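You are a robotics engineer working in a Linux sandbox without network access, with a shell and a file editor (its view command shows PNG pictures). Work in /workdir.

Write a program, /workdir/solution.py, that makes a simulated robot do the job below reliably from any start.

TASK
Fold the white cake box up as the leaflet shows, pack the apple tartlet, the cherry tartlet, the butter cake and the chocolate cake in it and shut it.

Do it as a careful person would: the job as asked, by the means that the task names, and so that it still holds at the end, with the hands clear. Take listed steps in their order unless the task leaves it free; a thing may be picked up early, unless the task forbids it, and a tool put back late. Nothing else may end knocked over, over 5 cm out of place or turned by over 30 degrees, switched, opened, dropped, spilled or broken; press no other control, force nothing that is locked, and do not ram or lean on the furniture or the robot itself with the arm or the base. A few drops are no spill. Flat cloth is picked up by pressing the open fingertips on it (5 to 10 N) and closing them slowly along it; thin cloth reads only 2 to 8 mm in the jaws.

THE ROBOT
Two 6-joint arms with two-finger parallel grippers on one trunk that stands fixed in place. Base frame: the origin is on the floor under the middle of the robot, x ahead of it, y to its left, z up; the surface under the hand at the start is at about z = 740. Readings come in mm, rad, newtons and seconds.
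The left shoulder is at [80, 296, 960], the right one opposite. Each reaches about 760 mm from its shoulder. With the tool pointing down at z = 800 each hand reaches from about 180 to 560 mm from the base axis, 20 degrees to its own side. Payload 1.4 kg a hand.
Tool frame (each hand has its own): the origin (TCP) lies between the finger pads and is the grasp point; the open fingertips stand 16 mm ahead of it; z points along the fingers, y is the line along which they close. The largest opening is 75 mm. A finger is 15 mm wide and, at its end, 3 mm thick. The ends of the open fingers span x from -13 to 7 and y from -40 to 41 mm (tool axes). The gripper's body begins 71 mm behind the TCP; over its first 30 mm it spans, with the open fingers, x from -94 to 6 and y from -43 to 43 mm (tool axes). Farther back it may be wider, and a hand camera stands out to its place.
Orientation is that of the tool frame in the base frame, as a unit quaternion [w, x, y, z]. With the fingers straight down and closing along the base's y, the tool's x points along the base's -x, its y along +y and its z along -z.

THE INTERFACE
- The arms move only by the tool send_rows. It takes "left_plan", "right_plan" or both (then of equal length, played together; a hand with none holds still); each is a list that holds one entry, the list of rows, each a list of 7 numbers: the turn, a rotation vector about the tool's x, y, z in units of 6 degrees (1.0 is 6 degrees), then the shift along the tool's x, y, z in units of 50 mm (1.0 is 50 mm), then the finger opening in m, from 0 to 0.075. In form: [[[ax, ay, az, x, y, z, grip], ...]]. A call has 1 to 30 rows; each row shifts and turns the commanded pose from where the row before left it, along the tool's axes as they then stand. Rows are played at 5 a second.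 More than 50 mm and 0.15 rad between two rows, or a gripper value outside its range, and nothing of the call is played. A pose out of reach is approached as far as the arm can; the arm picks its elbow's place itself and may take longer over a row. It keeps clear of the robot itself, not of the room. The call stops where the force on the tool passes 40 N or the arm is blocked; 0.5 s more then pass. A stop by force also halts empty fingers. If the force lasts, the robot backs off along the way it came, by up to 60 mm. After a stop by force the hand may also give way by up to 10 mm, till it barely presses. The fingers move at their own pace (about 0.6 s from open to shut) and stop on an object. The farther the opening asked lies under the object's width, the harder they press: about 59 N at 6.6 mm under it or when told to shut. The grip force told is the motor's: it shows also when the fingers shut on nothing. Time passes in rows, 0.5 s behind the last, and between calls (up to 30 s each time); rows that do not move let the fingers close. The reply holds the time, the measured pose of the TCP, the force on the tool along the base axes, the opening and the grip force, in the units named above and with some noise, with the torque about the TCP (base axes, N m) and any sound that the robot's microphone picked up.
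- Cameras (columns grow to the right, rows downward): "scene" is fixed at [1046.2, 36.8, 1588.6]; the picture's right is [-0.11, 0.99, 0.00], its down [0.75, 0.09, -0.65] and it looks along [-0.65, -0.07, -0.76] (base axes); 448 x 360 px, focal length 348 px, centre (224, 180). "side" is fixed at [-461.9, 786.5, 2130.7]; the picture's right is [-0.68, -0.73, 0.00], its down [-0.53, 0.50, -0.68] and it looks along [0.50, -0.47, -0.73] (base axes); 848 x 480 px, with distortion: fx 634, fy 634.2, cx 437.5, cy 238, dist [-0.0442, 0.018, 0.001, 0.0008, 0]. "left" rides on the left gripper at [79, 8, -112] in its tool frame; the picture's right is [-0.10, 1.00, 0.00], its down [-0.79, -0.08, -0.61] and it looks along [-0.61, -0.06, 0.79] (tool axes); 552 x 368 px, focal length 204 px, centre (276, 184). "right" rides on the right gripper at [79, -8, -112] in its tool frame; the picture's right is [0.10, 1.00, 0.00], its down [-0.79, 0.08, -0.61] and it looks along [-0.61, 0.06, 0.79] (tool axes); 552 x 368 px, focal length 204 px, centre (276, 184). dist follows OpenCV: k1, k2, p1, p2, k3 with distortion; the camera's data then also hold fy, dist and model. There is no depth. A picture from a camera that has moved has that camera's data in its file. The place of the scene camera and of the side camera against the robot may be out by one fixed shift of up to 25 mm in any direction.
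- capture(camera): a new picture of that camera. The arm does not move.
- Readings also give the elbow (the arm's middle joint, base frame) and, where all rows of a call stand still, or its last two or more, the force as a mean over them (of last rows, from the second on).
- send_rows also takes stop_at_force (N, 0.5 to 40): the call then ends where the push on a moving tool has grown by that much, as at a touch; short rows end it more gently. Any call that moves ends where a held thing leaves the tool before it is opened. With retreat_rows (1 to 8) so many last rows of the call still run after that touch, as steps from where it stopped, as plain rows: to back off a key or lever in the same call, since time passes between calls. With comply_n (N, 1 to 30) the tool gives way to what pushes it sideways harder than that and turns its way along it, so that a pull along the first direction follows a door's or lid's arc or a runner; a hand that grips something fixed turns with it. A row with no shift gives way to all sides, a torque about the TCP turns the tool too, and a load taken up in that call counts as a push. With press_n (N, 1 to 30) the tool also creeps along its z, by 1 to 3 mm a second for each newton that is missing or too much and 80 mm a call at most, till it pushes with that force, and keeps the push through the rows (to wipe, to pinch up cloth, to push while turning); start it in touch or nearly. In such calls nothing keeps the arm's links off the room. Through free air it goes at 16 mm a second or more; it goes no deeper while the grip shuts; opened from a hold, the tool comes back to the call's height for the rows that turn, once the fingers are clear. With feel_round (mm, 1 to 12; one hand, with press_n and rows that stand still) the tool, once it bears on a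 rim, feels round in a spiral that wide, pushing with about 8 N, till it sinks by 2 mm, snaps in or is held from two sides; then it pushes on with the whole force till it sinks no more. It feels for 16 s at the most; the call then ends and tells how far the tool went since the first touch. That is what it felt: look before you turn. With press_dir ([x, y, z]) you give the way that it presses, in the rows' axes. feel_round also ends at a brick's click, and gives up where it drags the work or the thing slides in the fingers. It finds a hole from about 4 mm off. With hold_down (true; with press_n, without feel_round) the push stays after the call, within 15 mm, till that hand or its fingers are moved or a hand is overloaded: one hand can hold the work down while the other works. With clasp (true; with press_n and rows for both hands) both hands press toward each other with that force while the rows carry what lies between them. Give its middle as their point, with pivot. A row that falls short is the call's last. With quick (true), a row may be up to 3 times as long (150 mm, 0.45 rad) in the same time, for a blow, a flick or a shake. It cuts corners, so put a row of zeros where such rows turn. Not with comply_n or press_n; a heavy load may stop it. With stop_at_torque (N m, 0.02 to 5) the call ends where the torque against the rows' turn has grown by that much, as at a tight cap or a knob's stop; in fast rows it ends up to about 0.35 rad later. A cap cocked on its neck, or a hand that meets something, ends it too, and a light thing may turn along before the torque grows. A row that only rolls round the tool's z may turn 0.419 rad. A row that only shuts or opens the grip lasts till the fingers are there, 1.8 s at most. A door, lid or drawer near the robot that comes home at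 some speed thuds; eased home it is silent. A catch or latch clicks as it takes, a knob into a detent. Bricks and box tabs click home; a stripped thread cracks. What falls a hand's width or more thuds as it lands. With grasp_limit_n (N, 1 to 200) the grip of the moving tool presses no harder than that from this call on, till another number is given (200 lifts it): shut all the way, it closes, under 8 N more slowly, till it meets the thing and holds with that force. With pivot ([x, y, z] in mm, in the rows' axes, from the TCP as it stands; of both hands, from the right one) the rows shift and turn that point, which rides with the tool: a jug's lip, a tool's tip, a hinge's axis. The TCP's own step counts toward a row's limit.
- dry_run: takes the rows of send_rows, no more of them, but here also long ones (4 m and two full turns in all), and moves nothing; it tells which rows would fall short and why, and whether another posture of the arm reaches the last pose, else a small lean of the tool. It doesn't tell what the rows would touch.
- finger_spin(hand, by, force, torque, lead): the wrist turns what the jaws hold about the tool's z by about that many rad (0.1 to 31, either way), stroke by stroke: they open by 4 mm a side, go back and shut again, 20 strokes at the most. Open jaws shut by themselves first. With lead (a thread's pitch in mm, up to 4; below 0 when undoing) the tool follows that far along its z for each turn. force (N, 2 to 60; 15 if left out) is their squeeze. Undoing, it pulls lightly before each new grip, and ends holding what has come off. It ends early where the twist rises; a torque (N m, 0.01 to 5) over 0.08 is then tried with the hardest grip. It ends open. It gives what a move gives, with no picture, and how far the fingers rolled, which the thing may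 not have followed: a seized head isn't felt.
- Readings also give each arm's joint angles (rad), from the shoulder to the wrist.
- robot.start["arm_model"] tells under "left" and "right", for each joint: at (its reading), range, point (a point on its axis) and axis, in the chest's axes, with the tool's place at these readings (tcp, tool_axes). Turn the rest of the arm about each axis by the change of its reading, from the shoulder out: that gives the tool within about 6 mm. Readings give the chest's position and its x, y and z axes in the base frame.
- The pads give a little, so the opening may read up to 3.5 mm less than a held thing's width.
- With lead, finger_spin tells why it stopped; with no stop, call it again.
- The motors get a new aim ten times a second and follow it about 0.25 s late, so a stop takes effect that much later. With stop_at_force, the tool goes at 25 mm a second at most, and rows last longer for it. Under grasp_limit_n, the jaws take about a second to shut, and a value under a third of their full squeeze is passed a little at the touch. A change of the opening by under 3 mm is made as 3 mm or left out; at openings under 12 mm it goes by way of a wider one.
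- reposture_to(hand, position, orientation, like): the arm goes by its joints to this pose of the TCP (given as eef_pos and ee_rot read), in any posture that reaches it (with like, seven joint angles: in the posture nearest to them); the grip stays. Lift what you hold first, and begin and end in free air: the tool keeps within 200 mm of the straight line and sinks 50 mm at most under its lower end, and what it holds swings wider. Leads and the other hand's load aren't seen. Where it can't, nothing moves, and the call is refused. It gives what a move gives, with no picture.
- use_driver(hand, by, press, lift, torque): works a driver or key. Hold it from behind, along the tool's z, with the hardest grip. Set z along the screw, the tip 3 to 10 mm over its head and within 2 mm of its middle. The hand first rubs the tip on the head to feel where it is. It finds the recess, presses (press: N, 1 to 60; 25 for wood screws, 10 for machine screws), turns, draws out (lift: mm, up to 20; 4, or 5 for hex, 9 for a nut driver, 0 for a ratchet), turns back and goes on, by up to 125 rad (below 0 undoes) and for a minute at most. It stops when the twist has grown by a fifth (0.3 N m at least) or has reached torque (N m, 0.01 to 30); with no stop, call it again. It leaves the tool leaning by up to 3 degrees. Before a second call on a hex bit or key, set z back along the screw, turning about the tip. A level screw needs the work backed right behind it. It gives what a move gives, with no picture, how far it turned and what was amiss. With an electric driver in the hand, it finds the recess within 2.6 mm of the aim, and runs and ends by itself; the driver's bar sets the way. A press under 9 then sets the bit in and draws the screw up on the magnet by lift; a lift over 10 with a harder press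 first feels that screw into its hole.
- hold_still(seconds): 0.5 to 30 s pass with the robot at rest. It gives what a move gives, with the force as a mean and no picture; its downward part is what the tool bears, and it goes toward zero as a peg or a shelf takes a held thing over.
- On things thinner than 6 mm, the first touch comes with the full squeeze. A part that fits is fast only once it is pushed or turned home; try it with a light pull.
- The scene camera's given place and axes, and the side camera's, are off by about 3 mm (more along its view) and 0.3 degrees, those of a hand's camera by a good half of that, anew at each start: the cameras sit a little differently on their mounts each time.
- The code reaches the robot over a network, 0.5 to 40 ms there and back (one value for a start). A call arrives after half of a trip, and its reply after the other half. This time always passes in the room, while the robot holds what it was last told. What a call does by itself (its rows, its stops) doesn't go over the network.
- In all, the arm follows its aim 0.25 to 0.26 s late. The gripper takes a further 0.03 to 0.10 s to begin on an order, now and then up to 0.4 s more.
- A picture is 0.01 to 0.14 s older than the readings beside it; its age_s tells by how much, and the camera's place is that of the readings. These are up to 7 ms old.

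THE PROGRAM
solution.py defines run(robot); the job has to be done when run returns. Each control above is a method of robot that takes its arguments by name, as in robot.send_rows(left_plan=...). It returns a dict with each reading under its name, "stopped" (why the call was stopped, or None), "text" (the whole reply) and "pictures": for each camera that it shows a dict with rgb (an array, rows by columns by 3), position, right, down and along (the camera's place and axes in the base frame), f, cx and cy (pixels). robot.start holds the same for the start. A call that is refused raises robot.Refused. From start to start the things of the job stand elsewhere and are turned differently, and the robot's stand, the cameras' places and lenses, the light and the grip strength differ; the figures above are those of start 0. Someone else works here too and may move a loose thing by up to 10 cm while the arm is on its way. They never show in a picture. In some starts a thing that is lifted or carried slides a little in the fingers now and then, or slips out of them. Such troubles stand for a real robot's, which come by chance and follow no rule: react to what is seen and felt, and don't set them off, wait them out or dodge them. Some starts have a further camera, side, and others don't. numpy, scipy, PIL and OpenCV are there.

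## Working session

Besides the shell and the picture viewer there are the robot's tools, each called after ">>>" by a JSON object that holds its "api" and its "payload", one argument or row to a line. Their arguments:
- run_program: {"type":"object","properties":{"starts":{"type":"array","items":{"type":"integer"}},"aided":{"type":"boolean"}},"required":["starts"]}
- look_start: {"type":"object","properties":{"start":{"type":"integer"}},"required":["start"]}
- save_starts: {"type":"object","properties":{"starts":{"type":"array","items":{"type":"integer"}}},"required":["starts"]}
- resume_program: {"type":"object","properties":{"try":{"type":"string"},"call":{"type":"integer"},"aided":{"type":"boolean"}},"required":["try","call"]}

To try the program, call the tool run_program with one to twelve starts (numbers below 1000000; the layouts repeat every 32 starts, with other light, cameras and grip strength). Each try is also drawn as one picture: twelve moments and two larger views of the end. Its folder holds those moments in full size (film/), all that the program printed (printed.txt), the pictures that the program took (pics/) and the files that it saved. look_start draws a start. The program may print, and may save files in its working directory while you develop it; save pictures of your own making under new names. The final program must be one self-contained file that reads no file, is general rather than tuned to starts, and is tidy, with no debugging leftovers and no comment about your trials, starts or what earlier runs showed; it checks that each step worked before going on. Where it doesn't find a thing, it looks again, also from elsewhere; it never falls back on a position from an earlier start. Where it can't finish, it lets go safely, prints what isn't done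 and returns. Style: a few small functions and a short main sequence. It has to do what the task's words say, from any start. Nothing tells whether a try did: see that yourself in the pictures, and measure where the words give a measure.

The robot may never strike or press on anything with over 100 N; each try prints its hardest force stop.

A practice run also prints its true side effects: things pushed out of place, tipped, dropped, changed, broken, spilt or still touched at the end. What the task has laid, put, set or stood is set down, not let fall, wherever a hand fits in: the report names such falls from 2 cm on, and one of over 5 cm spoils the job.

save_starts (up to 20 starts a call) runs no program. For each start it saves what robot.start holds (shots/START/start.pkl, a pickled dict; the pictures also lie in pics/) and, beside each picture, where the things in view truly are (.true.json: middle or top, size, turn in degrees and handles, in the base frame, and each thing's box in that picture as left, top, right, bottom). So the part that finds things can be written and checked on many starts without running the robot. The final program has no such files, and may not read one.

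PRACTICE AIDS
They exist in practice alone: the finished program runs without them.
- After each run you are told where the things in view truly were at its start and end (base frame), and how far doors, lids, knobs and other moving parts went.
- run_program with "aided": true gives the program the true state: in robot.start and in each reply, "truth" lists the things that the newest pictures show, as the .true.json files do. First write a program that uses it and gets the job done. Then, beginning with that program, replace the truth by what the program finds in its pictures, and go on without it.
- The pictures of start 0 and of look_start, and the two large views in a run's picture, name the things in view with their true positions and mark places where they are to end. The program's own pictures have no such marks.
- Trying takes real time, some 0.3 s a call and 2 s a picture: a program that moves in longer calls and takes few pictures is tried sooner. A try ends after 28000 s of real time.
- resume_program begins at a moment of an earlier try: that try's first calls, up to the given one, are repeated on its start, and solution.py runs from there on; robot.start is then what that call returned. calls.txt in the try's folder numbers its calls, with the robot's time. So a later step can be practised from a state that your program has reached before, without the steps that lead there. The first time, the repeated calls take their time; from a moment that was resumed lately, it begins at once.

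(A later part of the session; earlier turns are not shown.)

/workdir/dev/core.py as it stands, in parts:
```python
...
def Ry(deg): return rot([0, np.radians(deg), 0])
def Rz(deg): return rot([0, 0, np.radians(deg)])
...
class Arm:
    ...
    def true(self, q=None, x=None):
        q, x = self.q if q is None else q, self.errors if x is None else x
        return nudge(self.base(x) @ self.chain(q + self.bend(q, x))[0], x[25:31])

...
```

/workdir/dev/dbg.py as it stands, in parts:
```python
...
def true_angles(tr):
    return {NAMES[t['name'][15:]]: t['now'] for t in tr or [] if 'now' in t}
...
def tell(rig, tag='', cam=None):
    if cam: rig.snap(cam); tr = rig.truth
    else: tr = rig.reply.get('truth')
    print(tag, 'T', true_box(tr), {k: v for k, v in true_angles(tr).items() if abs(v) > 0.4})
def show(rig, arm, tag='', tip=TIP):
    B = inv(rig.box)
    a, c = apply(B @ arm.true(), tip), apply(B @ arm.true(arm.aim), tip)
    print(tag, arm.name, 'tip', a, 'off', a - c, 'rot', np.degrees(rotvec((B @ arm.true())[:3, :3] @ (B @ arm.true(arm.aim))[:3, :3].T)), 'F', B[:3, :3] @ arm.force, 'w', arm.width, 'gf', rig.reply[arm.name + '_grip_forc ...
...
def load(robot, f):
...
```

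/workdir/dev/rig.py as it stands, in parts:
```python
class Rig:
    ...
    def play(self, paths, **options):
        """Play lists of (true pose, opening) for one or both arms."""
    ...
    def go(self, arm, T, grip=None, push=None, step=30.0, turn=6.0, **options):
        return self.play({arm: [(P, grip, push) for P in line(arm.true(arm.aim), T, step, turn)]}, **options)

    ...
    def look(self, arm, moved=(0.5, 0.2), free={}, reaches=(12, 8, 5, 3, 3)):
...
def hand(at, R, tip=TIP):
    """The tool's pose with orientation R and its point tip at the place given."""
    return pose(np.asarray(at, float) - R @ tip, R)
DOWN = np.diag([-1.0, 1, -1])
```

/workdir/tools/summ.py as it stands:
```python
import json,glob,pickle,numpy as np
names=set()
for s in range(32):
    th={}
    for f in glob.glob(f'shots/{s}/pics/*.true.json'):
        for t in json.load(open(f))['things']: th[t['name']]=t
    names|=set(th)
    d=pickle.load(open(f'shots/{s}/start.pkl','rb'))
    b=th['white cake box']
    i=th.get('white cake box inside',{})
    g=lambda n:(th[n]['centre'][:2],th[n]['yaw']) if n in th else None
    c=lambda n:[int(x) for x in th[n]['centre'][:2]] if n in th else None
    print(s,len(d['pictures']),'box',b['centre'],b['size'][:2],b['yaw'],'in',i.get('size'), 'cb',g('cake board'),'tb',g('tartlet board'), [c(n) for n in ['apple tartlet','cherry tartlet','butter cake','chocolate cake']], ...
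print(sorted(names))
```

```bash
cd /workdir && cat dev/vis2.py dev/rig.py dev/dbg.py dev/e6.py tools/b.sh tools/m.py
```

```text
TABLE = 740.0
def mirrored(half):
    return half + [(-x, y) for x, y in half[::-1]]
PANELS = {
    'floor': (None, None, None, mirrored([(86.5, -74), (86.5, 74)])),
    'front': ('floor', (0, -74), (-1, 0), mirrored([(86.5, -121), (86.5, -74)])),
    'top': ('front', (0, -121), (-1, 0), mirrored([(83.5, -128), (83.5, -121)])),
    'inner': ('top', (0, -128), (-1, 0), mirrored([(30, -171.5), (31, -174.5), (64, -174.5), (65, -171.5), (81.3, -171.5), (83.7, -128)])),
    'back': ('floor', (0, 74), (1, 0), mirrored([(86.5, 74), (86.5, 120.7)])),
    'lid': ('back', (0, 120.7), (1, 0), mirrored([(83, 120.7), (83, 259)])),
    'flap': ('lid', (0, 259), (1, 0), mirrored([(77.5, 259), (66, 297.5)])),
}
for s, n in ((1, 'R'), (-1, 'L')):
    flip = lambda pts: [(s * x, y) for x, y in pts][::s]
    PANELS['side' + n] = ('floor', (s * 86.5, 0), (0, -s), flip([(86.5, -70.7), (134, -70.7), (134, 70.7), (86.5, 70.7)]))
    PANELS['fear' + n] = ('side' + n, (0, -70.7), (-1, 0), flip([(88.5, -129.5), (122, -129.5), (132, -111), (132, -70.7), (88.5, -70.7)]))
    PANELS['bear' + n] = ('side' + n, (0, 70.7), (1, 0), flip([(89, 70.7), (132, 70.7), (132, 105), (122, 124), (89, 124)]))
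    PANELS['wing' + n] = ('lid', (s * 82, 0), (0, -s), flip([(82, 124.5), (98, 133.5), (111, 150), (121.5, 170), (121.5, 237), (82, 252)]))
SLOTS = [[(s * 47.5 + a, -67 + b) for a, b in ((-18.3, -2.2), (-18.3, 2.2), (18.3, 2.2), (18.3, -2.2))] for s in (1, -1)]

def panel_poses(angles):
    out = {'floor': pose([0, 0, 1.5], np.eye(3))}
    for name, (parent, at, axis, _) in PANELS.items():
        if parent:
            R = rot(np.radians(angles.get(name, 0)) * np.array([*axis, 0.0]))
            out[name] = out[parent] @ pose((np.eye(3) - R) @ [*at, 0], R)
    return out
def camera_pose(pic):
    return pose(pic['position'], upright([pic['right'], pic['down'], pic['along']]).T)
def pixels(pic, d):
    z = np.maximum(d[..., 2], 5.0)
    x, y = d[..., 0] / z, d[..., 1] / z
    if 'dist' in pic:
        k1, k2, p1, p2, k3 = pic['dist']
        r = np.minimum(x * x + y * y, 3.0)
        g = 1 + k1 * r + k2 * r * r + k3 * r ** 3
        x, y = x * g + 2 * p1 * x * y + p2 * (r + 2 * x * x), y * g + p1 * (r + 2 * y * y) + 2 * p2 * x * y
    return np.stack([pic['f'] * x + pic['cx'] - 0.5, pic.get('fy', pic['f']) * y + pic['cy'] - 0.5], -1)
def rim(outline, step=4.0):
    pts, outs = [], []
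    P = np.array(outline, float)
    for a, b in zip(P, np.roll(P, -1, 0)):
        n = int(np.linalg.norm(b - a) / step)
        for k in range(n):
            pts.append([*(a + (b - a) * (k + 0.5) / n), 0])
            outs.append([*((b - a) / np.linalg.norm(b - a)), 0])
    return np.array(pts), np.array(outs)
RIMS = {n: rim(p[3]) for n, p in PANELS.items()}
RIMS['floor'] = tuple(np.vstack(z) for z in zip(RIMS['floor'], *map(rim, SLOTS)))
def sample(img, uv):
    uv = uv.astype(np.float32)
    return cv2.remap(img, uv[..., 0], uv[..., 1], cv2.INTER_LINEAR, borderMode=cv2.BORDER_REPLICATE)
def silhouette(pic, V, angles):
    """Mask of the box seen by a camera; V takes box coordinates to the camera's."""
    mask = np.zeros(pic['rgb'].shape[:2], np.uint8)
    for name, T in panel_poses(angles).items():
        for z in (-1.5, 0, 1.5):
            rings = [PANELS[name][3]] + (SLOTS if name == 'floor' else [])
            polys = [np.clip(pixels(pic, apply(V @ T, [(x, y, z) for x, y in r])), -2e4, 2e4) for r in rings]
            cv2.fillPoly(mask, [np.int32(p * 8) for p in polys], 255, shift=3)
    return mask
def outline_points(pic, V, angles):
    """Points of the panels' rims that lie on the box's silhouette: panel, place in it, outward direction in the picture."""
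    mask = silhouette(pic, V, angles)
    h, w = mask.shape
    found = []
    for name, T in panel_poses(angles).items():
        P, along = RIMS[name]
        for z in (1.5, -1.5):
            X = P + [0, 0, z]
            d = apply(V @ T, X)
            uv = pixels(pic, d)
            t = pixels(pic, apply(V @ T, X + along)) - uv
            t /= np.linalg.norm(t, axis=1)[:, None] + 1e-9
            n = np.c_[t[:, 1], -t[:, 0]]
            n *= np.sign(np.sum(n * (uv - pixels(pic, apply(V @ T, X - np.cross(along, [0, 0, 1]) - [0, 0, 0.0]))), 1))[:, None]
            other = pixels(pic, apply(V @ T, P - [0, 0, z]))
            ok = (d[:, 2] > 30) & np.all((uv > 4) & (uv < [w - 5, h - 5]), 1) & (np.sum(n * (uv - other), 1) >= 0)
            ok &= sample(mask, (uv + 2.2 * n)[None])[0] < 60
            if ok.any():
                found.append((name, X[ok], n[ok], z))
    return found
def find_edges(img, uv, n, reach):
    """Offset along each normal of the best step from white card to blue table, and whether there is one."""
    t = np.arange(-reach - 3, reach + 3.01, 0.5)
    c = sample(img, uv[:, None] + n[:, None] * t[None, :, None])
    inner, outer = c[:, :-12], c[:, 12:]
    blue = lambda v: np.log((v[..., 2] + 8) / (v[..., 0] + 8))
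    slope = c[:, 5:-7, 0] - c[:, 7:-5, 0]
    ok = (blue(outer) - blue(inner) > 0.15) & (inner[..., 0] > 1.15 * outer[..., 0]) & (outer[..., 2] > 0.25 * inner[..., 2]) & (inner[..., 2] > 0.75 * inner[..., 0]) & (inner[..., 0] > 60)
    score = np.where(ok, slope, 0) * (1 - 0.5 * (t[6:-6] / reach) ** 2)
    k = np.clip(score.argmax(1), 1, score.shape[1] - 2)
    i = np.arange(len(k))
    a, b, d = slope[i, k - 1], slope[i, k], slope[i, k + 1]
    fine = np.clip(0.25 * (a - d) / np.minimum(a - 2 * b + d, -1e-3), -0.5, 0.5)
    return t[6 + k] + fine, score[i, k] > 6
def fit_outline(pic, C, cover, angles, free, reaches):
    """Lay the model's outline on the picture's. C is the camera's pose in box coordinates, cover its covariance, free the spread of hinges to be measured."""
    img = cv2.GaussianBlur(pic['rgb'].astype(np.float32), (0, 0), 0.7)
    prior = np.diag(np.r_[np.zeros(6), 1 / np.square(list(free.values()))])
    prior[:6, :6] = np.linalg.inv(cover)
    x = np.zeros(len(prior))
    state = lambda x: (inv(nudge(C, x)), {**angles, **{n: angles.get(n, 0) + a for n, a in zip(free, x[6:])}})
    for reach in reaches:
        pts = outline_points(pic, *state(x))
        if not pts: return None
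        def where(x):
            V, a = state(x); Ts = panel_poses(a)
            return np.vstack([pixels(pic, apply(V @ Ts[name], X)) for name, X, _, _ in pts])
        n = np.vstack([p[2] for p in pts]); uv = where(x)
        off, ok = find_edges(img, uv, n, reach)
        if ok.sum() < 20: return None
        J = np.stack([np.sum((where(x + 0.05 * e) - uv) * n, 1) / 0.05 for e in np.eye(len(x))], 1)
        dx = np.zeros(len(x))
        for k in range(8):
            w = 0.5 * ok / (1 + ((off - J @ dx) / max(0.6, reach / (2 + k))) ** 2)
            H = (J.T * w) @ J + prior
            dx = np.linalg.solve(H, (J.T * w) @ off - prior @ x)
        x = x + dx
    r = off - J @ dx
    return dict(x=x, angles=state(x)[1], cover=np.linalg.inv(H), good=int(np.sum(ok & (np.abs(r) < 1.2))), seen=int(ok.sum()), all=len(ok), r=r, ok=ok, uv=where(x))
class Rig:
    def __init__(self, robot):
        self.robot = robot
        self.left, self.right = self.arms = [Arm(robot.start, h) for h in HANDS]
        self.place = np.zeros(3)
        self.cover = np.diag(np.r_[[10, 10, 3], Arm.SPREAD, Arm.SPREAD] ** 2)
        self.angles = {}

    @property
    def box(self):
        return pose([*self.place[:2], TABLE], Rz(self.place[2]))

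    def play(self, paths, **options):
        """Play lists of (true pose, opening) for one or both arms."""
        n = max(map(len, paths.values()))
        for first in range(0, n, 30):
            plans = {}
            for arm, path in paths.items():
                rows = []
                for k in range(first, min(n, first + 30)):
                    T, *rest = path[min(k, len(path) - 1)]
                    q, miss = arm.joints_for(T, arm.aim)
                    if miss > 2: print('MISS', arm.name, k, miss, np.degrees(q))
                    rows.append(arm.row(q, *rest))
                plans[arm.name + '_plan'] = [rows]
            self.reply = reply = self.robot.send_rows(**plans, **options)
            short = [k + str(reply[k]) for k in reply if 'reach' in k or 'short' in k]
            for arm in self.arms:
                arm.hear(reply)
            if reply['stopped'] or short:
                print('STOP', reply['stopped'], short)
                for arm in paths:
                    arm.rebase()
                return False
        return True

    def go(self, arm, T, grip=None, push=None, step=30.0, turn=6.0, **options):
        return self.play({arm: [(P, grip, push) for P in line(arm.true(arm.aim), T, step, turn)]}, **options)

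    def settle(self, arm, T, within=1.0, tries=3):
        for _ in range(tries):
            if np.linalg.norm(apply(arm.true(), TIP) - apply(T, TIP)) < within:
                break
            q = arm.joints_for(T, arm.aim)[0]
            e = q - arm.q
            same = (np.abs(e) > 0.001) & (e * arm.lead > 0.7 * np.abs(e))
            back = (np.abs(e) > 0.002) & ~same
            arm.trim = np.where(same, arm.trim + e - (q - arm.aim), np.where(back, arm.trim + 0.5 * e, arm.trim))
            arm.lead = np.where(back, np.sign(e) * 0.8, arm.lead)
            self.play({arm: [(T, None)]})

    def snap(self, camera):
        reply = self.robot.capture(camera=camera)
        self.truth = reply.get('truth')
        return reply['pictures'][camera]

    def look(self, arm, moved=(0.5, 0.2), free={}, reaches=(12, 8, 5, 3, 3)):
        pic = self.snap(arm.name)
        n = len(Arm.SPREAD)
        own = np.arange(n) + 3 + n * self.arms.index(arm)
        arm.errors[25:] = 0
        self.cover[own[25:]] = self.cover[:, own[25:]] = 0
        self.cover[own[25:], own[25:]] = Arm.SPREAD[25:] ** 2
        self.cover[:3, :3] += np.diag(np.square([moved[0], moved[0], moved[1]]))
        mount = inv(arm.read) @ camera_pose(pic)
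        def camera(x):
            return inv(pose([*x[:2], TABLE], Rz(x[2]))) @ nudge(arm.true(x=x[own]) @ mount, x[own[19:25]])
        x = np.r_[self.place, self.left.errors, self.right.errors]
        C = camera(x)
        J = np.zeros((6, len(x)))
        for i in (0, 1, 2, *own):
            J[:, i] = gap(C, camera(x + 0.01 * (np.arange(len(x)) == i))) / 0.01
        S = J @ self.cover @ J.T
        fit = fit_outline(pic, C, S, self.angles, free, reaches)
        if fit is None or fit['good'] < max(30, 0.6 * fit['seen']):
            print('  look failed', fit and (fit['good'], fit['seen'], fit['all']))
            return None
        K = self.cover @ J.T @ np.linalg.inv(S)
        new = x + K @ fit['x'][:6]
        new += K @ gap(camera(new), nudge(C, fit['x']))
        self.cover -= K @ (S - fit['cover'][:6, :6]) @ K.T
        self.place, self.left.errors, self.right.errors = new[:3], new[3:3 + n], new[3 + n:]
        self.angles = fit['angles']
        print('  look', arm.name, fit['good'], fit['seen'], fit['all'], 'dx', fit['x'], 'box', self.place)
        return fit

def hand(at, R, tip=TIP):
    """The tool's pose with orientation R and its point tip at the place given."""
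    return pose(np.asarray(at, float) - R @ tip, R)
DOWN = np.diag([-1.0, 1, -1])
np.set_printoptions(precision=1, suppress=True, linewidth=170)
import pickle
NAMES = {'right side':'sideR','left side':'sideL','right front ear':'fearR','left front ear':'fearL','right back ear':'bearR','left back ear':'bearL','front wall':'front','wall top':'top','inner wall':'inner','back wall':'back','lid':'lid','lid flap':'flap','right lid wing':'wingR','left lid wing':'wingL'}
def true_angles(tr):
    return {NAMES[t['name'][15:]]: t['now'] for t in tr or [] if 'now' in t}
def true_box(tr):
    for t in tr or []:
        if t['name'] == 'white cake box': return t['centre'], t['yaw'], t['tilt']
def tell(rig, tag='', cam=None):
    if cam: rig.snap(cam); tr = rig.truth
    else: tr = rig.reply.get('truth')
    print(tag, 'T', true_box(tr), {k: v for k, v in true_angles(tr).items() if abs(v) > 0.4})
def show(rig, arm, tag='', tip=TIP):
    B = inv(rig.box)
    a, c = apply(B @ arm.true(), tip), apply(B @ arm.true(arm.aim), tip)
    print(tag, arm.name, 'tip', a, 'off', a - c, 'rot', np.degrees(rotvec((B @ arm.true())[:3, :3] @ (B @ arm.true(arm.aim))[:3, :3].T)), 'F', B[:3, :3] @ arm.force, 'w', arm.width, 'gf', rig.reply[arm.name + '_grip_force'], [str(v) for k, v in rig.reply.items() if 'sound' in k or 'hear' in k])
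def save(rig, name):
    d = {k: v for k, v in rig.__dict__.items() if k not in ('robot', 'reply')}
    d['arms'] = [a.__dict__ for a in rig.arms]; d.pop('left'); d.pop('right')
    d['calls'] = rig.robot.calls
    pickle.dump(d, open(name + '.pkl', 'wb'))
    print('SAVED', name, 'at call', rig.robot.calls)
class Count:
    def __init__(self, robot, n=0):
        self.r, self.calls, self.start, self.Refused = robot, n, robot.start, robot.Refused
    def __getattr__(self, k):
        def f(**kw):
            self.calls += 1
            return getattr(self.r, k)(**kw)
        return f
def load(robot, f):
    d = pickle.load(open('/workdir/runs/' + f, 'rb'))
    rig = Rig.__new__(Rig)
    rig.__dict__.update(d)
    rig.robot = Count(robot, d['calls'])
    rig.arms = []
    for a in d['arms']:
        arm = Arm.__new__(Arm); arm.__dict__.update(a); rig.arms.append(arm)
    rig.left, rig.right = rig.arms
    rig.reply = robot.start
    return rig
def run(robot):
    rig = load(robot, '007_start20/cal.pkl')
    L, R = rig.arms
    B0 = Rz(90) @ DOWN
    B = rig.box; W = B[:3, :3]
    w = 40
    f2 = np.array([1, -w / 2, 16])
    def at(x, z, roll, F=(0, 0)):
        return B @ hand([x, 0, z], Ry(roll) @ B0, f2), w, W @ [F[0], 0, F[1]]
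    rig.go(R, *at(150, 40, 15))
    H = lambda z: B @ hand([-40, 0, z], Ry(-25) @ B0)
    rig.go(L, H(60), 0); rig.go(L, H(3), step=10); rig.play({L: [(H(3), 0, np.array([0, 0, -f])) for f in (3, 6, 10)]})
    save(rig, 'hold')
    for roll, F, top in ((5, 5, 12), (15, 5, 12), (5, 3, 25), (5, 5, 40)):
        rig.go(R, *at(143, 8, roll), step=10); rig.look(R)
        B = rig.box
        rig.play({R: [at(143, 4, roll), at(143, 1, roll), at(143, 0, roll, (0, -2))]}); show(rig, R, 'down', f2)
        rig.play({R: [at(140, 0, roll, (-1, -2)), at(137, 0, roll, (-2, -2)), at(134, 0, roll, (-3, -2)), at(134, 0, roll, (-F, -2)), at(134, 0, roll, (-F, -2))]}); show(rig, R, 'edge', f2)
        last = 0
        for th in (top / 2, top):
            rig.play({R: [at(86.5 + 47.5 * np.cos(a), 47.5 * np.sin(a), roll, (-F * np.cos(a), -F * np.sin(a))) for a in np.radians(np.linspace(last, th, 5)[1:])]}); show(rig, R, th, f2); tell(rig, cam='right')
            last = th
        a = np.radians(th)
        rig.go(R, *at(86.5 + 47.5 * np.cos(a), 47.5 * np.sin(a), roll))
        rig.go(R, *at(155, 25, roll), step=10); tell(rig, 'released', cam='right')
    rig.robot.hold_still(seconds=10); tell(rig, cam='scene')
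#!/bin/bash
cd /workdir; cat dev/core.py dev/vis2.py dev/rig.py dev/dbg.py "$@" > solution.py; python3 -c "import solution"
#!/usr/bin/env python3
# montage: m.py out cols scale files...   (file may be name:l,t,r,b  and/or end with @ to turn 180)
import sys
from PIL import Image, ImageDraw
out,cols,sc=sys.argv[1],int(sys.argv[2]),float(sys.argv[3])
ims=[]
for f in sys.argv[4:]:
    t=f.endswith('@'); f=f.rstrip('@')
    n,_,c=f.partition(':')
    m=Image.open(n).convert('RGB')
    if c: m=m.crop(tuple(map(int,c.split(','))))
    if t: m=m.rotate(180)
    m=m.resize((int(m.width*sc),int(m.height*sc)),Image.LANCZOS)
    ImageDraw.Draw(m).text((3,3),n.split('/')[-1][:-4],fill=(255,255,0))
    ims.append(m)
w=max(m.width for m in ims);h=max(m.height for m in ims)
W=Image.new('RGB',(w*cols,h*((len(ims)+cols-1)//cols)))
for i,m in enumerate(ims): W.paste(m,((i%cols)*w,(i//cols)*h))
W.save('view/'+out+'.png')
```

```bash
cd /workdir && cat runs/010_start20/printed.txt && ls runs/010_start20 runs/010_start20/pics runs/010_start20/film && python3 tools/summ.py && cat start0/pics/000_scene.true.json 2>/dev/null | head -50
```

```text
SAVED hold at call 21
  look right 139 139 251 dx [-0.5  2.4  1.4 -0.1 -0.1  0.2] box [ 401.8   42.4 -103.8]
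down right tip [146.9  -1.4  -1. ] off [ 4.  -1.3 -1. ] rot [-0.  -0.5 -0.5] F [0.4 0.2 3.3] w 40.0 gf 0.0 []
edge right tip [132.5  -0.2  -0.5] off [-1.4 -0.2 -0.5] rot [ 0.2  0.3 -0.3] F [ 4.5 -1.3  1.1] w 40.5 gf 2.3 []
6.0 right tip [132.4  -0.1   1.3] off [-1.3 -0.  -3.7] rot [ 0.1  0.3 -0.3] F [ 5.4  0.6 -1.3] w 40.5 gf 2.1 []
 T ([403.0, 38.0, 741.0], -104.0, 0) {'sideR': 1.4}
12 right tip [132.3   0.2   4.5] off [-0.6  0.2 -5.4] rot [ 0.1  0.2 -0.3] F [ 4.3  0.3 -2.8] w 40.5 gf 1.3 []
 T ([403.0, 38.0, 741.0], -104.0, 0) {'sideR': 5.0}
released T ([403.0, 38.0, 741.0], -104.0, 0) {'sideR': 1.0}
  look right 156 158 277 dx [ 0.1 -0.3  0.5  0.1 -0.   0.1] box [ 401.7   42.3 -103.9]
down right tip [148.4  -3.8  -1.3] off [ 5.5 -3.7 -1.3] rot [-0.5 -0.5  0.1] F [-0.6 -0.2  6.3] w 39.8 gf 0.1 []
edge right tip [132.   -1.6  -0.1] off [-1.9 -1.5 -0.1] rot [-0.2  0.8 -0.1] F [ 5.9 -0.9  0.2] w 40.5 gf 2.1 []
6.0 right tip [131.7  -1.2   2.1] off [-2.  -1.1 -2.8] rot [-0.4  0.7 -0.1] F [ 3.9  0.6 -1.8] w 40.5 gf 1.8 []
 T ([403.0, 38.0, 741.0], -104.0, 0) {'sideR': 2.0}
12 right tip [131.6  -1.2   5. ] off [-1.3 -1.1 -4.9] rot [-0.2  0.6 -0. ] F [ 3.2 -0.5 -3.2] w 40.5 gf 1.9 []
 T ([403.0, 38.0, 741.0], -104.0, 0) {'sideR': 5.3}
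released T ([403.0, 38.0, 741.0], -104.0, 0) {'sideR': 0.7}
  look right 144 145 254 dx [-0.5  0.8  0.5 -0.1 -0.1  0.2] box [ 401.3   42.7 -103.9]
down right tip [144.5   1.6  -1.1] off [ 1.6  1.6 -1.1] rot [ 0.3 -0.2 -0.5] F [-1.3  1.8  3.9] w 40.0 gf 0.2 []
edge right tip [133.4   1.5  -1. ] off [-0.5  1.6 -1. ] rot [ 0.4  0.3 -0.5] F [ 4.2 -2.5  0. ] w 40.3 gf 0.7 []
12.5 right tip [133.    1.9   5. ] off [ 0.1  1.9 -5.3] rot [ 0.6  0.  -0.4] F [ 1.4  0.7 -1.9] w 40.3 gf 1.3 []
 T ([403.0, 39.0, 741.0], -104.0, 0) {'sideR': 5.8}
25 right tip [118.4   5.5  18.8] off [-11.1   5.5  -1.3] rot [ 1.5  2.6 -0.2] F [-0.7  0.4 -1.3] w 40.0 gf 0.0 []
 T ([403.0, 39.0, 741.0], -104.0, 0) {'sideR': 0.6}
released T ([403.0, 39.0, 741.0], -104.0, 0) {'sideR': 0.6}
  look right 136 137 253 dx [-0.8  0.5  0.2  0.  -0.1  0. ] box [ 401.1   43.1 -103.9]
down right tip [146.7   0.3  -1.1] off [ 3.8  0.3 -1.1] rot [ 0.4 -0.4  0. ] F [0.5 0.8 0.9] w 40.0 gf 0.1 []
edge right tip [133.    0.7  -0.5] off [-0.9  0.7 -0.5] rot [ 0.3  0.4 -0.1] F [5.2 0.1 1.7] w 40.5 gf 2.1 []
20.0 right tip [123.    2.4  11.1] off [-8.1  2.4 -5.2] rot [ 0.6  1.6 -0.3] F [ 1.6  0.2 -1.9] w 40.0 gf 0.1 []
 T ([403.0, 39.0, 741.0], -104.0, 0) {}
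40 right tip [104.5   5.8  28.2] off [-18.3   5.9  -2.3] rot [ 1.3  4.  -0.3] F [-0.2  0.3 -1.2] w 40.0 gf 0.0 []
 T ([403.0, 39.0, 741.0], -104.0, 0) {}
released T ([403.0, 39.0, 741.0], -104.0, 0) {}
 T ([403.0, 39.0, 741.0], -104.0, 0) {}
runs/010_start20:
calls.txt
film
film.png
hold.pkl
pics
printed.txt
solution.py

runs/010_start20/film:
00_23s.png
01_29s.png
02_34s.png
03_40s.png
04_45s.png
05_51s.png
06_51s.png
07_56s.png
08_62s.png
09_75s.png
10_75s.png
11_75s.png

runs/010_start20/pics:
022_right.json
022_right.png
029_right.json
029_right.png
034_right.json
034_right.png
036_right.json
036_right.png
039_right.json
039_right.png
042_right.json
042_right.png
046_right.json
046_right.png
049_right.json
049_right.png
052_right.json
052_right.png
054_right.json
054_right.png
059_right.json
059_right.png
061_right.json
061_right.png
064_right.json
064_right.png
067_right.json
067_right.png
071_right.json
071_right.png
074_right.json
074_right.png
077_right.json
077_right.png
080_scene.json
080_scene.png
0 4 box [377.0, 157.0, 741.0] [173.0, 148.0] -110.0 in [146.0, 111.0] cb ([380.0, -149.0], -168.0) tb ([403.0, 375.0], 62.0) [[441, 354], [365, 395], [371, -107], [389, -191]] 960.0 [1.0, 0.0, 0.0]
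1 4 box [429.0, -17.0, 741.0] [173.0, 148.0] -68.0 in [146.0, 111.0] cb None tb ([357.0, 302.0], 4.0) [[360, 259], [354, 345], [531, -291], [531, -377]] 959.9 [1.0, 0.0, 0.0]
2 4 box [473.0, 197.0, 741.0] [173.0, 148.0] -70.0 in [146.0, 111.0] cb ([563.0, -205.0], 40.0) tb ([467.0, 478.0], -161.0) [[453, 519], [481, 438], [591, -238], [536, -172]] 960.1 [1.0, 0.0, 0.0]
3 4 box [408.0, -87.0, 741.0] [173.0, 148.0] -67.0 in [146.0, 111.0] cb None tb ([352.0, 255.0], 154.0) [[370, 294], [333, 216], [507, -286], [554, -359]] 959.9 [1.0, 0.0, 0.0]
4 4 box [468.0, 69.0, 741.0] [173.0, 148.0] 95.0 in [146.0, 111.0] cb ([318.0, -299.0], 154.0) tb None [[266, 327], [351, 339], [337, -260], [299, -338]] 959.9 [1.0, 0.0, 0.0]
5 4 box [402.0, 20.0, 741.0] [173.0, 148.0] -111.0 in [146.0, 111.0] cb ([365.0, -271.0], 98.0) tb ([467.0, 314.0], -11.0) [[459, 272], [475, 356], [408, -265], [323, -277]] 959.9 [1.0, 0.0, 0.0]
6 4 box [405.0, -21.0, 741.0] [173.0, 148.0] -102.0 in [146.0, 111.0] cb None tb None [[394, 322], [429, 401], [332, -402], [416, -385]] 960.1 [1.0, 0.0, 0.0]
7 4 box [457.0, -94.0, 741.0] [173.0, 148.0] -99.0 in [146.0, 111.0] cb ([410.0, -300.0], 106.0) tb ([376.0, 210.0], -53.0) [[342, 184], [410, 236], [451, -289], [368, -312]] 960.0 [1.0, 0.0, 0.0]
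8 4 box [335.0, -4.0, 741.0] [173.0, 148.0] -86.0 in [146.0, 111.0] cb None tb ([301.0, 349.0], 116.0) [[340, 368], [262, 331], [554, -258], [469, -272]] 959.9 [1.0, 0.0, 0.0]
9 4 box [408.0, -30.0, 741.0] [173.0, 148.0] -46.0 in [146.0, 111.0] cb ([362.0, -314.0], 118.0) tb ([283.0, 298.0], -10.0) [[275, 255], [290, 340], [400, -293], [324, -334]] 959.9 [1.0, 0.0, 0.0]
10 4 box [391.0, 61.0, 741.0] [173.0, 148.0] -112.0 in [146.0, 111.0] cb None tb ([359.0, 348.0], -79.0) [[317, 340], [401, 357], [327, -239], [385, -303]] 960.1 [1.0, 0.0, 0.0]
11 4 box [449.0, 70.0, 741.0] [173.0, 148.0] -97.0 in [146.0, 111.0] cb ([437.0, -242.0], 26.0) tb ([498.0, 300.0], -61.0) [[460, 279], [536, 320], [456, -280], [418, -203]] 960.0 [1.0, 0.0, 0.0]
12 4 box [447.0, -102.0, 741.0] [173.0, 148.0] -57.0 in [146.0, 111.0] cb ([375.0, -416.0], -96.0) tb ([403.0, 185.0], 64.0) [[442, 166], [365, 204], [332, -412], [418, -421]] 959.9 [1.0, 0.0, 0.0]
13 4 box [464.0, 5.0, 741.0] [173.0, 148.0] -60.0 in [146.0, 111.0] cb ([536.0, -260.0], -5.0) tb ([461.0, 367.0], 68.0) [[501, 350], [421, 383], [532, -303], [540, -217]] 959.9 [1.0, 0.0, 0.0]
14 4 box [416.0, 178.0, 741.0] [173.0, 148.0] -73.0 in [146.0, 111.0] cb ([426.0, -164.0], -15.0) tb ([366.0, 414.0], 62.0) [[404, 394], [328, 434], [415, -206], [437, -123]] 959.9 [1.0, 0.0, 0.0]
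15 4 box [325.0, 109.0, 741.0] [173.0, 148.0] -98.0 in [146.0, 111.0] cb ([355.0, -137.0], -91.0) tb ([409.0, 419.0], 160.0) [[424, 459], [394, 379], [312, -136], [398, -138]] 959.9 [1.0, 0.0, 0.0]
16 4 box [411.0, -59.0, 741.0] [173.0, 148.0] -57.0 in [146.0, 111.0] cb None tb ([350.0, 287.0], -151.0) [[329, 325], [371, 250], [403, -383], [317, -388]] 960.1 [1.0, 0.0, 0.0]
17 4 box [395.0, 28.0, 741.0] [173.0, 148.0] -55.0 in [146.0, 111.0] cb ([405.0, -295.0], 42.0) tb ([289.0, 308.0], 40.0) [[317, 274], [262, 341], [434, -327], [377, -262]] 960.2 [1.0, 0.0, 0.0]
18 4 box [338.0, 122.0, 741.0] [173.0, 148.0] -99.0 in [146.0, 111.0] cb ([362.0, -191.0], 165.0) tb ([327.0, 394.0], -167.0) [[317, 435], [337, 352], [373, -150], [351, -233]] 960.0 [1.0, 0.0, 0.0]
19 4 box [383.0, -23.0, 741.0] [173.0, 148.0] -105.0 in [146.0, 111.0] cb ([361.0, -321.0], 14.0) tb None [[405, 346], [461, 281], [371, -363], [350, -279]] 960.0 [1.0, 0.0, 0.0]
20 4 box [403.0, 38.0, 741.0] [173.0, 148.0] -104.0 in [146.0, 111.0] cb None tb ([359.0, 334.0], 1.0) [[360, 291], [359, 377], [294, -331], [380, -324]] 959.9 [1.0, 0.0, 0.0]
21 4 box [520.0, 147.0, 741.0] [173.0, 148.0] 79.0 in [146.0, 111.0] cb ([453.0, -298.0], -20.0) tb None [[630, 418], [547, 439], [438, -338], [468, -258]] 960.0 [1.0, 0.0, 0.0]
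22 4 box [386.0, 13.0, 741.0] [173.0, 148.0] 69.0 in [146.0, 111.0] cb ([326.0, -302.0], -149.0) tb None [[351, 392], [339, 307], [303, -265], [348, -339]] 960.0 [1.0, 0.0, 0.0]
23 4 box [490.0, 160.0, 741.0] [173.0, 148.0] -43.0 in [146.0, 111.0] cb ([476.0, -275.0], 122.0) tb ([459.0, 438.0], -39.0) [[432, 404], [486, 471], [512, -252], [439, -298]] 960.1 [1.0, 0.0, 0.0]
24 4 box [408.0, 129.0, 741.0] [173.0, 148.0] -92.0 in [146.0, 111.0] cb None tb ([409.0, 354.0], 114.0) [[448, 372], [369, 337], [425, -272], [349, -232]] 960.2 [1.0, 0.0, 0.0]
25 4 box [401.0, 128.0, 741.0] [173.0, 148.0] -123.0 in [146.0, 111.0] cb ([457.0, -189.0], 72.0) tb None [[551, 314], [535, 399], [498, -202], [416, -175]] 960.2 [1.0, 0.0, 0.0]
26 4 box [358.0, 48.0, 741.0] [173.0, 148.0] 161.0 in [146.0, 111.0] cb None tb ([368.0, 401.0], -156.0) [[350, 440], [386, 361], [530, -313], [446, -332]] 960.0 [1.0, 0.0, 0.0]
27 4 box [346.0, -85.0, 741.0] [173.0, 148.0] -90.0 in [146.0, 111.0] cb ([327.0, -308.0], -99.0) tb ([318.0, 194.0], 99.0) [[360, 201], [275, 187], [285, -301], [370, -314]] 959.9 [1.0, 0.0, 0.0]
28 4 box [449.0, 65.0, 741.0] [173.0, 148.0] -108.0 in [146.0, 111.0] cb None tb ([539.0, 430.0], -86.0) [[496, 427], [581, 434], [556, -252], [552, -338]] 960.1 [1.0, 0.0, 0.0]
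29 4 box [465.0, -44.0, 741.0] [173.0, 148.0] -114.0 in [146.0, 111.0] cb ([370.0, -390.0], -69.0) tb ([360.0, 190.0], 83.0) [[402, 185], [317, 195], [330, -405], [410, -374]] 960.0 [1.0, 0.0, 0.0]
30 4 box [414.0, 112.0, 741.0] [173.0, 148.0] -81.0 in [146.0, 111.0] cb ([448.0, -140.0], -28.0) tb ([412.0, 398.0], 135.0) [[442, 429], [382, 368], [428, -178], [468, -102]] 959.9 [1.0, 0.0, 0.0]
31 4 box [359.0, 65.0, 741.0] [173.0, 148.0] -88.0 in [146.0, 111.0] cb ([387.0, -228.0], -77.0) tb None [[528, 269], [446, 297], [345, -238], [429, -218]] 960.1 [1.0, 0.0, 0.0]
['apple tartlet', 'butter cake', 'cake board', 'cherry tartlet', 'chocolate cake', 'tartlet board', 'white cake box', 'white cake box back wall', 'white cake box front wall', 'white cake box inner wall', 'white cake box inside', 'white cake box left back ear', 'white cake box left front ear', 'white cake box left lid wing', 'white cake box left side', 'white cake box lid', 'white cake box lid flap', 'white cake box right back ear', 'white cake box right front ear', 'white cake box right lid wing', 'white cake box right side', 'white cake box wall top']
```

View /workdir/start0/pics/000_side.png

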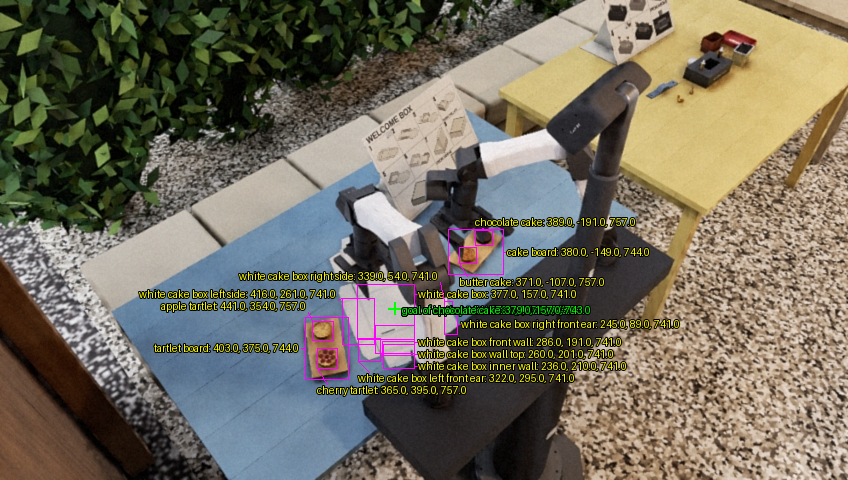

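```bash
cd /workdir && ls shots/20 shots/20/pics; python3 - <<'E'
import json,glob
for f in sorted(glob.glob('shots/20/pics/*side.true.json'))+sorted(glob.glob('shots/20/*side.true.json')):
    d=json.load(open(f))
    for t in (d if isinstance(d,list) else d.get('things',d)): print(t)
E
cat runs/010_start20/calls.txt | head -40; ls view
```

```text
shots/20:
pics
start.pkl

shots/20/pics:
000_left.json
000_left.png
000_left.true.json
000_right.json
000_right.png
000_right.true.json
000_scene.json
000_scene.png
000_scene.true.json
000_side.json
000_side.png
000_side.true.json
{'name': 'white cake box', 'centre': [403.0, 38.0, 741.0], 'size': [173.0, 148.0, 3.0], 'yaw': -104.0, 'tilt': 0, 'foot_top_z': [740.0, 743.0], 'box': [371, 193, 457, 282]}
{'name': 'apple tartlet', 'centre': [360.0, 291.0, 757.0], 'size': [52.0, 52.0, 18.0], 'yaw': 1.0, 'tilt': 0, 'foot_top_z': [748.0, 766.0], 'box': [303, 202, 325, 221]}
{'name': 'white cake box inside', 'top': [405.0, 38.0, 743.0], 'size': [146.0, 111.0], 'yaw': -104.0}
{'name': 'cherry tartlet', 'centre': [359.0, 377.0, 757.0], 'size': [52.0, 52.0, 18.0], 'yaw': 41.0, 'tilt': 0, 'foot_top_z': [748.0, 766.0], 'box': [270, 188, 292, 209]}
{'name': 'butter cake', 'centre': [294.0, -331.0, 757.0], 'size': [50.0, 50.0, 19.0], 'yaw': -6.0, 'tilt': 0, 'foot_top_z': [748.0, 767.0], 'box': [550, 325, 566, 348]}
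{'name': 'chocolate cake', 'centre': [380.0, -324.0, 757.0], 'size': [50.0, 50.0, 19.0], 'yaw': 34.0, 'tilt': 0, 'foot_top_z': [748.0, 767.0], 'box': [553, 289, 576, 312]}
{'name': 'white cake box right side', 'centre': [377.0, -69.0, 741.0], 'moves': 'turns', 'axis': [-0.97, 0.24, 0.0], 'pivot': [382.0, -46.0, 741.0], 'now': 0.0, 'shut_open': [90.0, 0.0], 'box': [431, 246, 475, 292]}
{'name': 'white cake box right front ear', 'centre': [280.0, -44.0, 741.0], 'handles': [[259.0, -35.0, 741.0]], 'moves': 'turns', 'axis': [0.24, 0.97, 0.0], 'pivot': [308.0, -52.0, 741.0], 'now': -0.0, 'shut_open': [90.0, 0.0], 'box': [416, 281, 447, 310]}
{'name': 'white cake box left front ear', 'centre': [333.0, 169.0, 741.0], 'handles': [[308.0, 165.0, 741.0]], 'moves': 'turns', 'axis': [0.24, 0.97, 0.0], 'pivot': [361.0, 163.0, 741.0], 'now': -0.0, 'shut_open': [90.0, 0.0], 'box': [344, 228, 371, 257]}
{'name': 'white cake box right back ear', 'centre': [471.0, -92.0, 741.0], 'handles': [[492.0, -93.0, 741.0]], 'moves': 'turns', 'axis': [-0.24, -0.97, 0.0], 'pivot': [445.0, -86.0, 741.0], 'now': 0.0, 'shut_open': [90.0, 0.0]}
{'name': 'white cake box front wall', 'centre': [308.0, 62.0, 741.0], 'moves': 'turns', 'axis': [0.24, 0.97, 0.0], 'pivot': [331.0, 56.0, 741.0], 'now': -0.0, 'shut_open': [90.0, 0.0], 'box': [358, 239, 430, 298]}
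{'name': 'white cake box wall top', 'centre': [282.0, 68.0, 741.0], 'moves': 'turns', 'axis': [0.24, 0.97, 0.0], 'pivot': [286.0, 67.0, 741.0], 'now': -0.0, 'shut_open': [90.0, 0.0], 'box': [358, 255, 416, 299]}
{'name': 'white cake box inner wall', 'centre': [257.0, 75.0, 741.0], 'handles': [[242.0, 78.0, 741.0]], 'moves': 'turns', 'axis': [0.24, 0.97, 0.0], 'pivot': [279.0, 69.0, 741.0], 'now': 0.0, 'shut_open': [90.0, 0.0], 'box': [346, 257, 414, 313]}
{'name': 'white cake box left side', 'centre': [430.0, 145.0, 741.0], 'moves': 'turns', 'axis': [0.97, -0.24, 0.0], 'pivot': [424.0, 122.0, 741.0], 'now': 0.0, 'shut_open': [90.0, 0.0], 'box': [356, 183, 408, 238]}
{'name': 'white cake box back wall', 'centre': [498.0, 15.0, 741.0], 'moves': 'turns', 'axis': [-0.24, -0.97, 0.0], 'pivot': [475.0, 20.0, 741.0], 'now': -0.0, 'shut_open': [90.0, 0.0], 'box': [410, 179, 449, 215]}
{'name': 'tartlet board', 'centre': [359.0, 334.0, 744.0], 'size': [90.0, 170.0, 8.0], 'yaw': 1.0, 'tilt': 0, 'foot_top_z': [740.0, 748.0], 'box': [259, 182, 339, 235]}
1 1.6 s send_rows
2 1.6 s capture
3 4.4 s send_rows
4 4.4 s capture
5 6.4 s send_rows
6 6.4 s capture
7 10.5 s send_rows
8 10.5 s capture
9 13.1 s send_rows
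10 14.4 s send_rows
11 14.4 s capture
12 17.2 s send_rows
13 17.2 s capture
14 19.4 s send_rows
15 19.4 s capture
16 23.4 s send_rows
17 23.4 s capture
18 24.5 s send_rows
19 27.3 s send_rows
20 29.0 s send_rows
21 30.1 s send_rows
22 31.4 s send_rows
23 31.4 s capture
24 32.6 s send_rows
25 34.2 s send_rows
26 35.5 s send_rows
27 35.5 s capture
28 36.8 s send_rows
29 36.8 s capture
30 37.5 s send_rows
31 38.7 s send_rows
32 38.7 s capture
33 39.6 s send_rows
34 39.6 s capture
35 40.8 s send_rows
36 42.3 s send_rows
37 43.6 s send_rows
38 43.6 s capture
39 45.0 s send_rows
40 45.0 s capture
a.png
b.png
cal.pkl
leaf.png
left0.png
scenes.png
```

View /workdir/runs/010_start20/film.png

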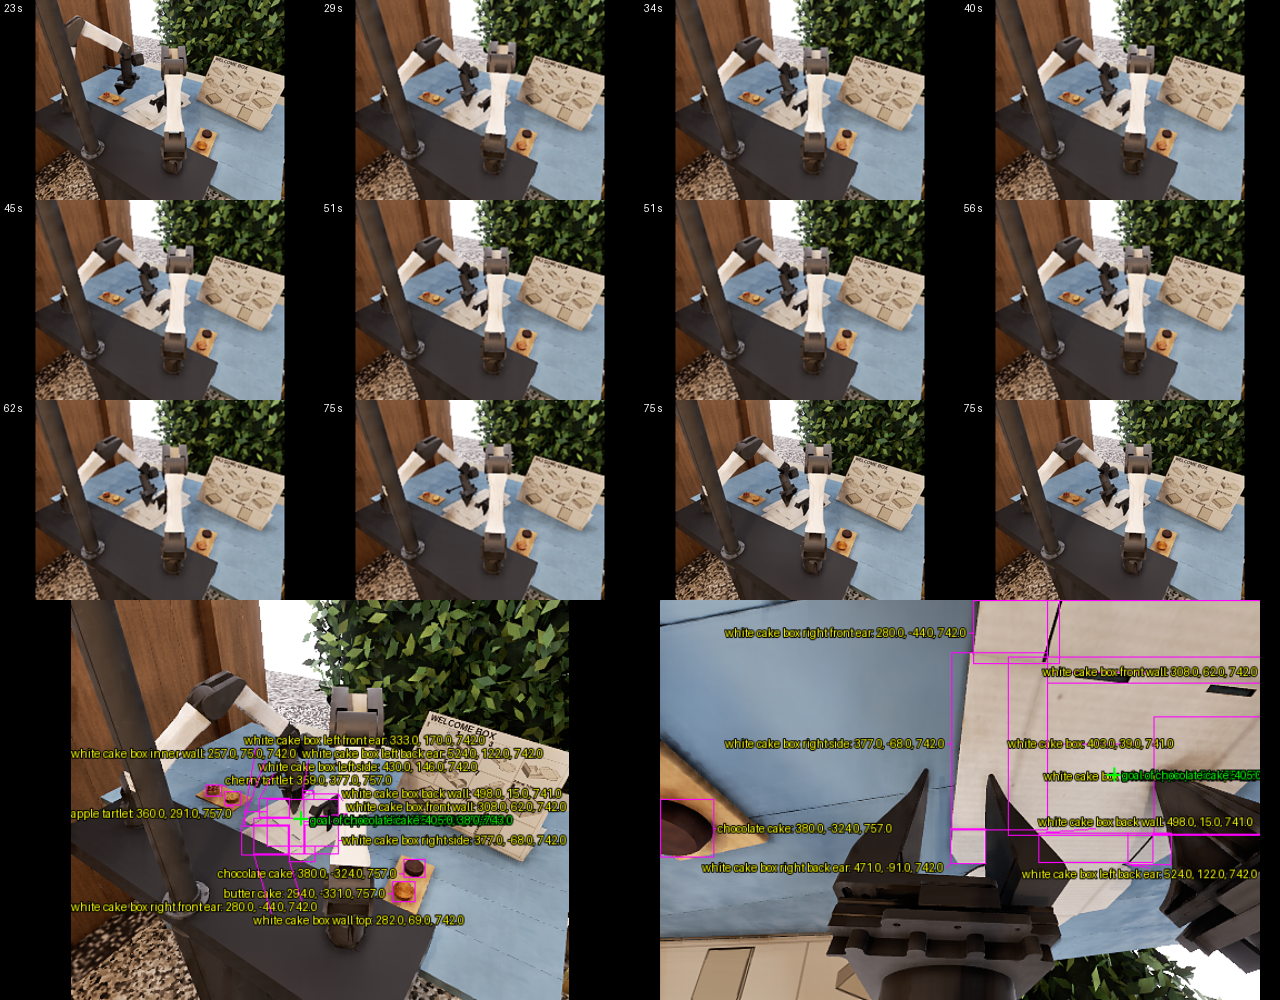

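View /workdir/view/leaf.png

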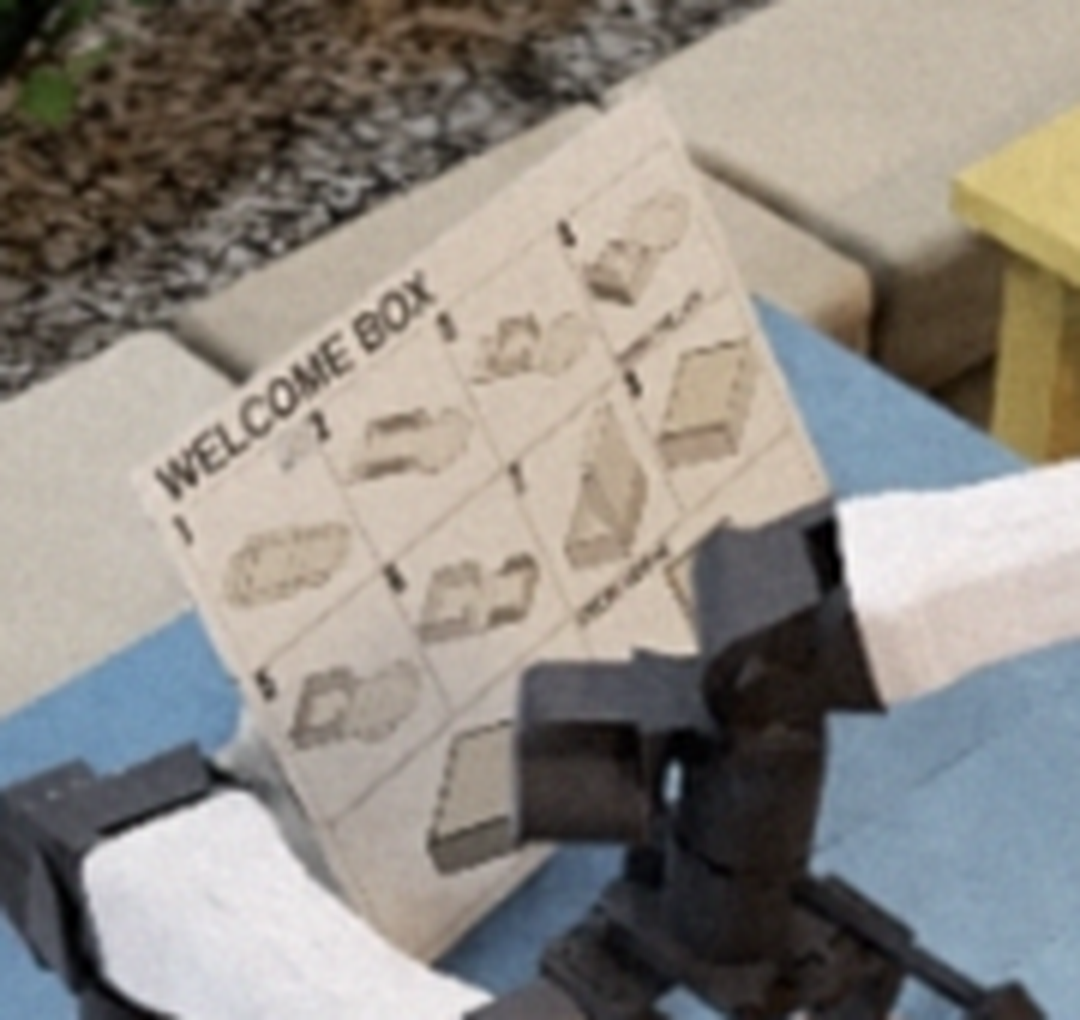

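```bash
cd /workdir && cat > dev/e7.py <<'E'
def run(robot):
    rig = load(robot, '010_start20/hold.pkl')
    L, R = rig.arms
    B0 = Rz(90) @ DOWN
    B = rig.box; W = B[:3, :3]
    w = 40
    f2 = np.array([1, -w / 2, 16])
    def at(x, z, roll, F=(0, 0)):
        return B @ hand([x, 0, z], Ry(roll) @ B0, f2), w, W @ [F[0], 0, F[1]]
    H = lambda z: B @ hand([-40, 0, z], Ry(-25) @ B0)
    rig.play({L: [(H(3), 0, np.array([0, 0, -f])) for f in (14, 18)]})
    for roll, F, top in ((5, 10, 15), (5, 10, 30), (5, 10, 50)):
        rig.go(R, *at(146, 12, roll), step=10); rig.look(R)
        B = rig.box
        rig.play({R: [at(143, 4, roll), at(143, 1, roll), at(143, 0, roll, (0, -2))]}); show(rig, R, 'down', f2)
        rig.play({R: [at(140, 0, roll, (-1, -2)), at(137, 0, roll, (-2, -2)), at(134, 0, roll, (-3, -2)), at(134, 0, roll, (-F * .6, -2)), at(134, 0, roll, (-F, -2))]}); show(rig, R, 'edge', f2)
        th = top
        rig.play({R: [at(86.5 + 47.5 * np.cos(a), 47.5 * np.sin(a), roll, (-F * np.cos(a), -F * np.sin(a) + 1)) for a in np.radians(np.linspace(0, th, 8)[1:])]}); show(rig, R, th, f2); tell(rig, cam='right')
        a = np.radians(th)
        rig.go(R, *at(86.5 + 47.5 * np.cos(a), 47.5 * np.sin(a), roll)); tell(rig, 'nopush', cam='right')
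        rig.go(R, *at(155, 47.5 * np.sin(a), roll), step=10); tell(rig, 'released', cam='right')
        if true_angles(rig.truth).get('sideR', 0) > 6: break
    rig.robot.hold_still(seconds=10); tell(rig, cam='right')
E
tools/b.sh dev/e7.py
```

```text
(no output)
```

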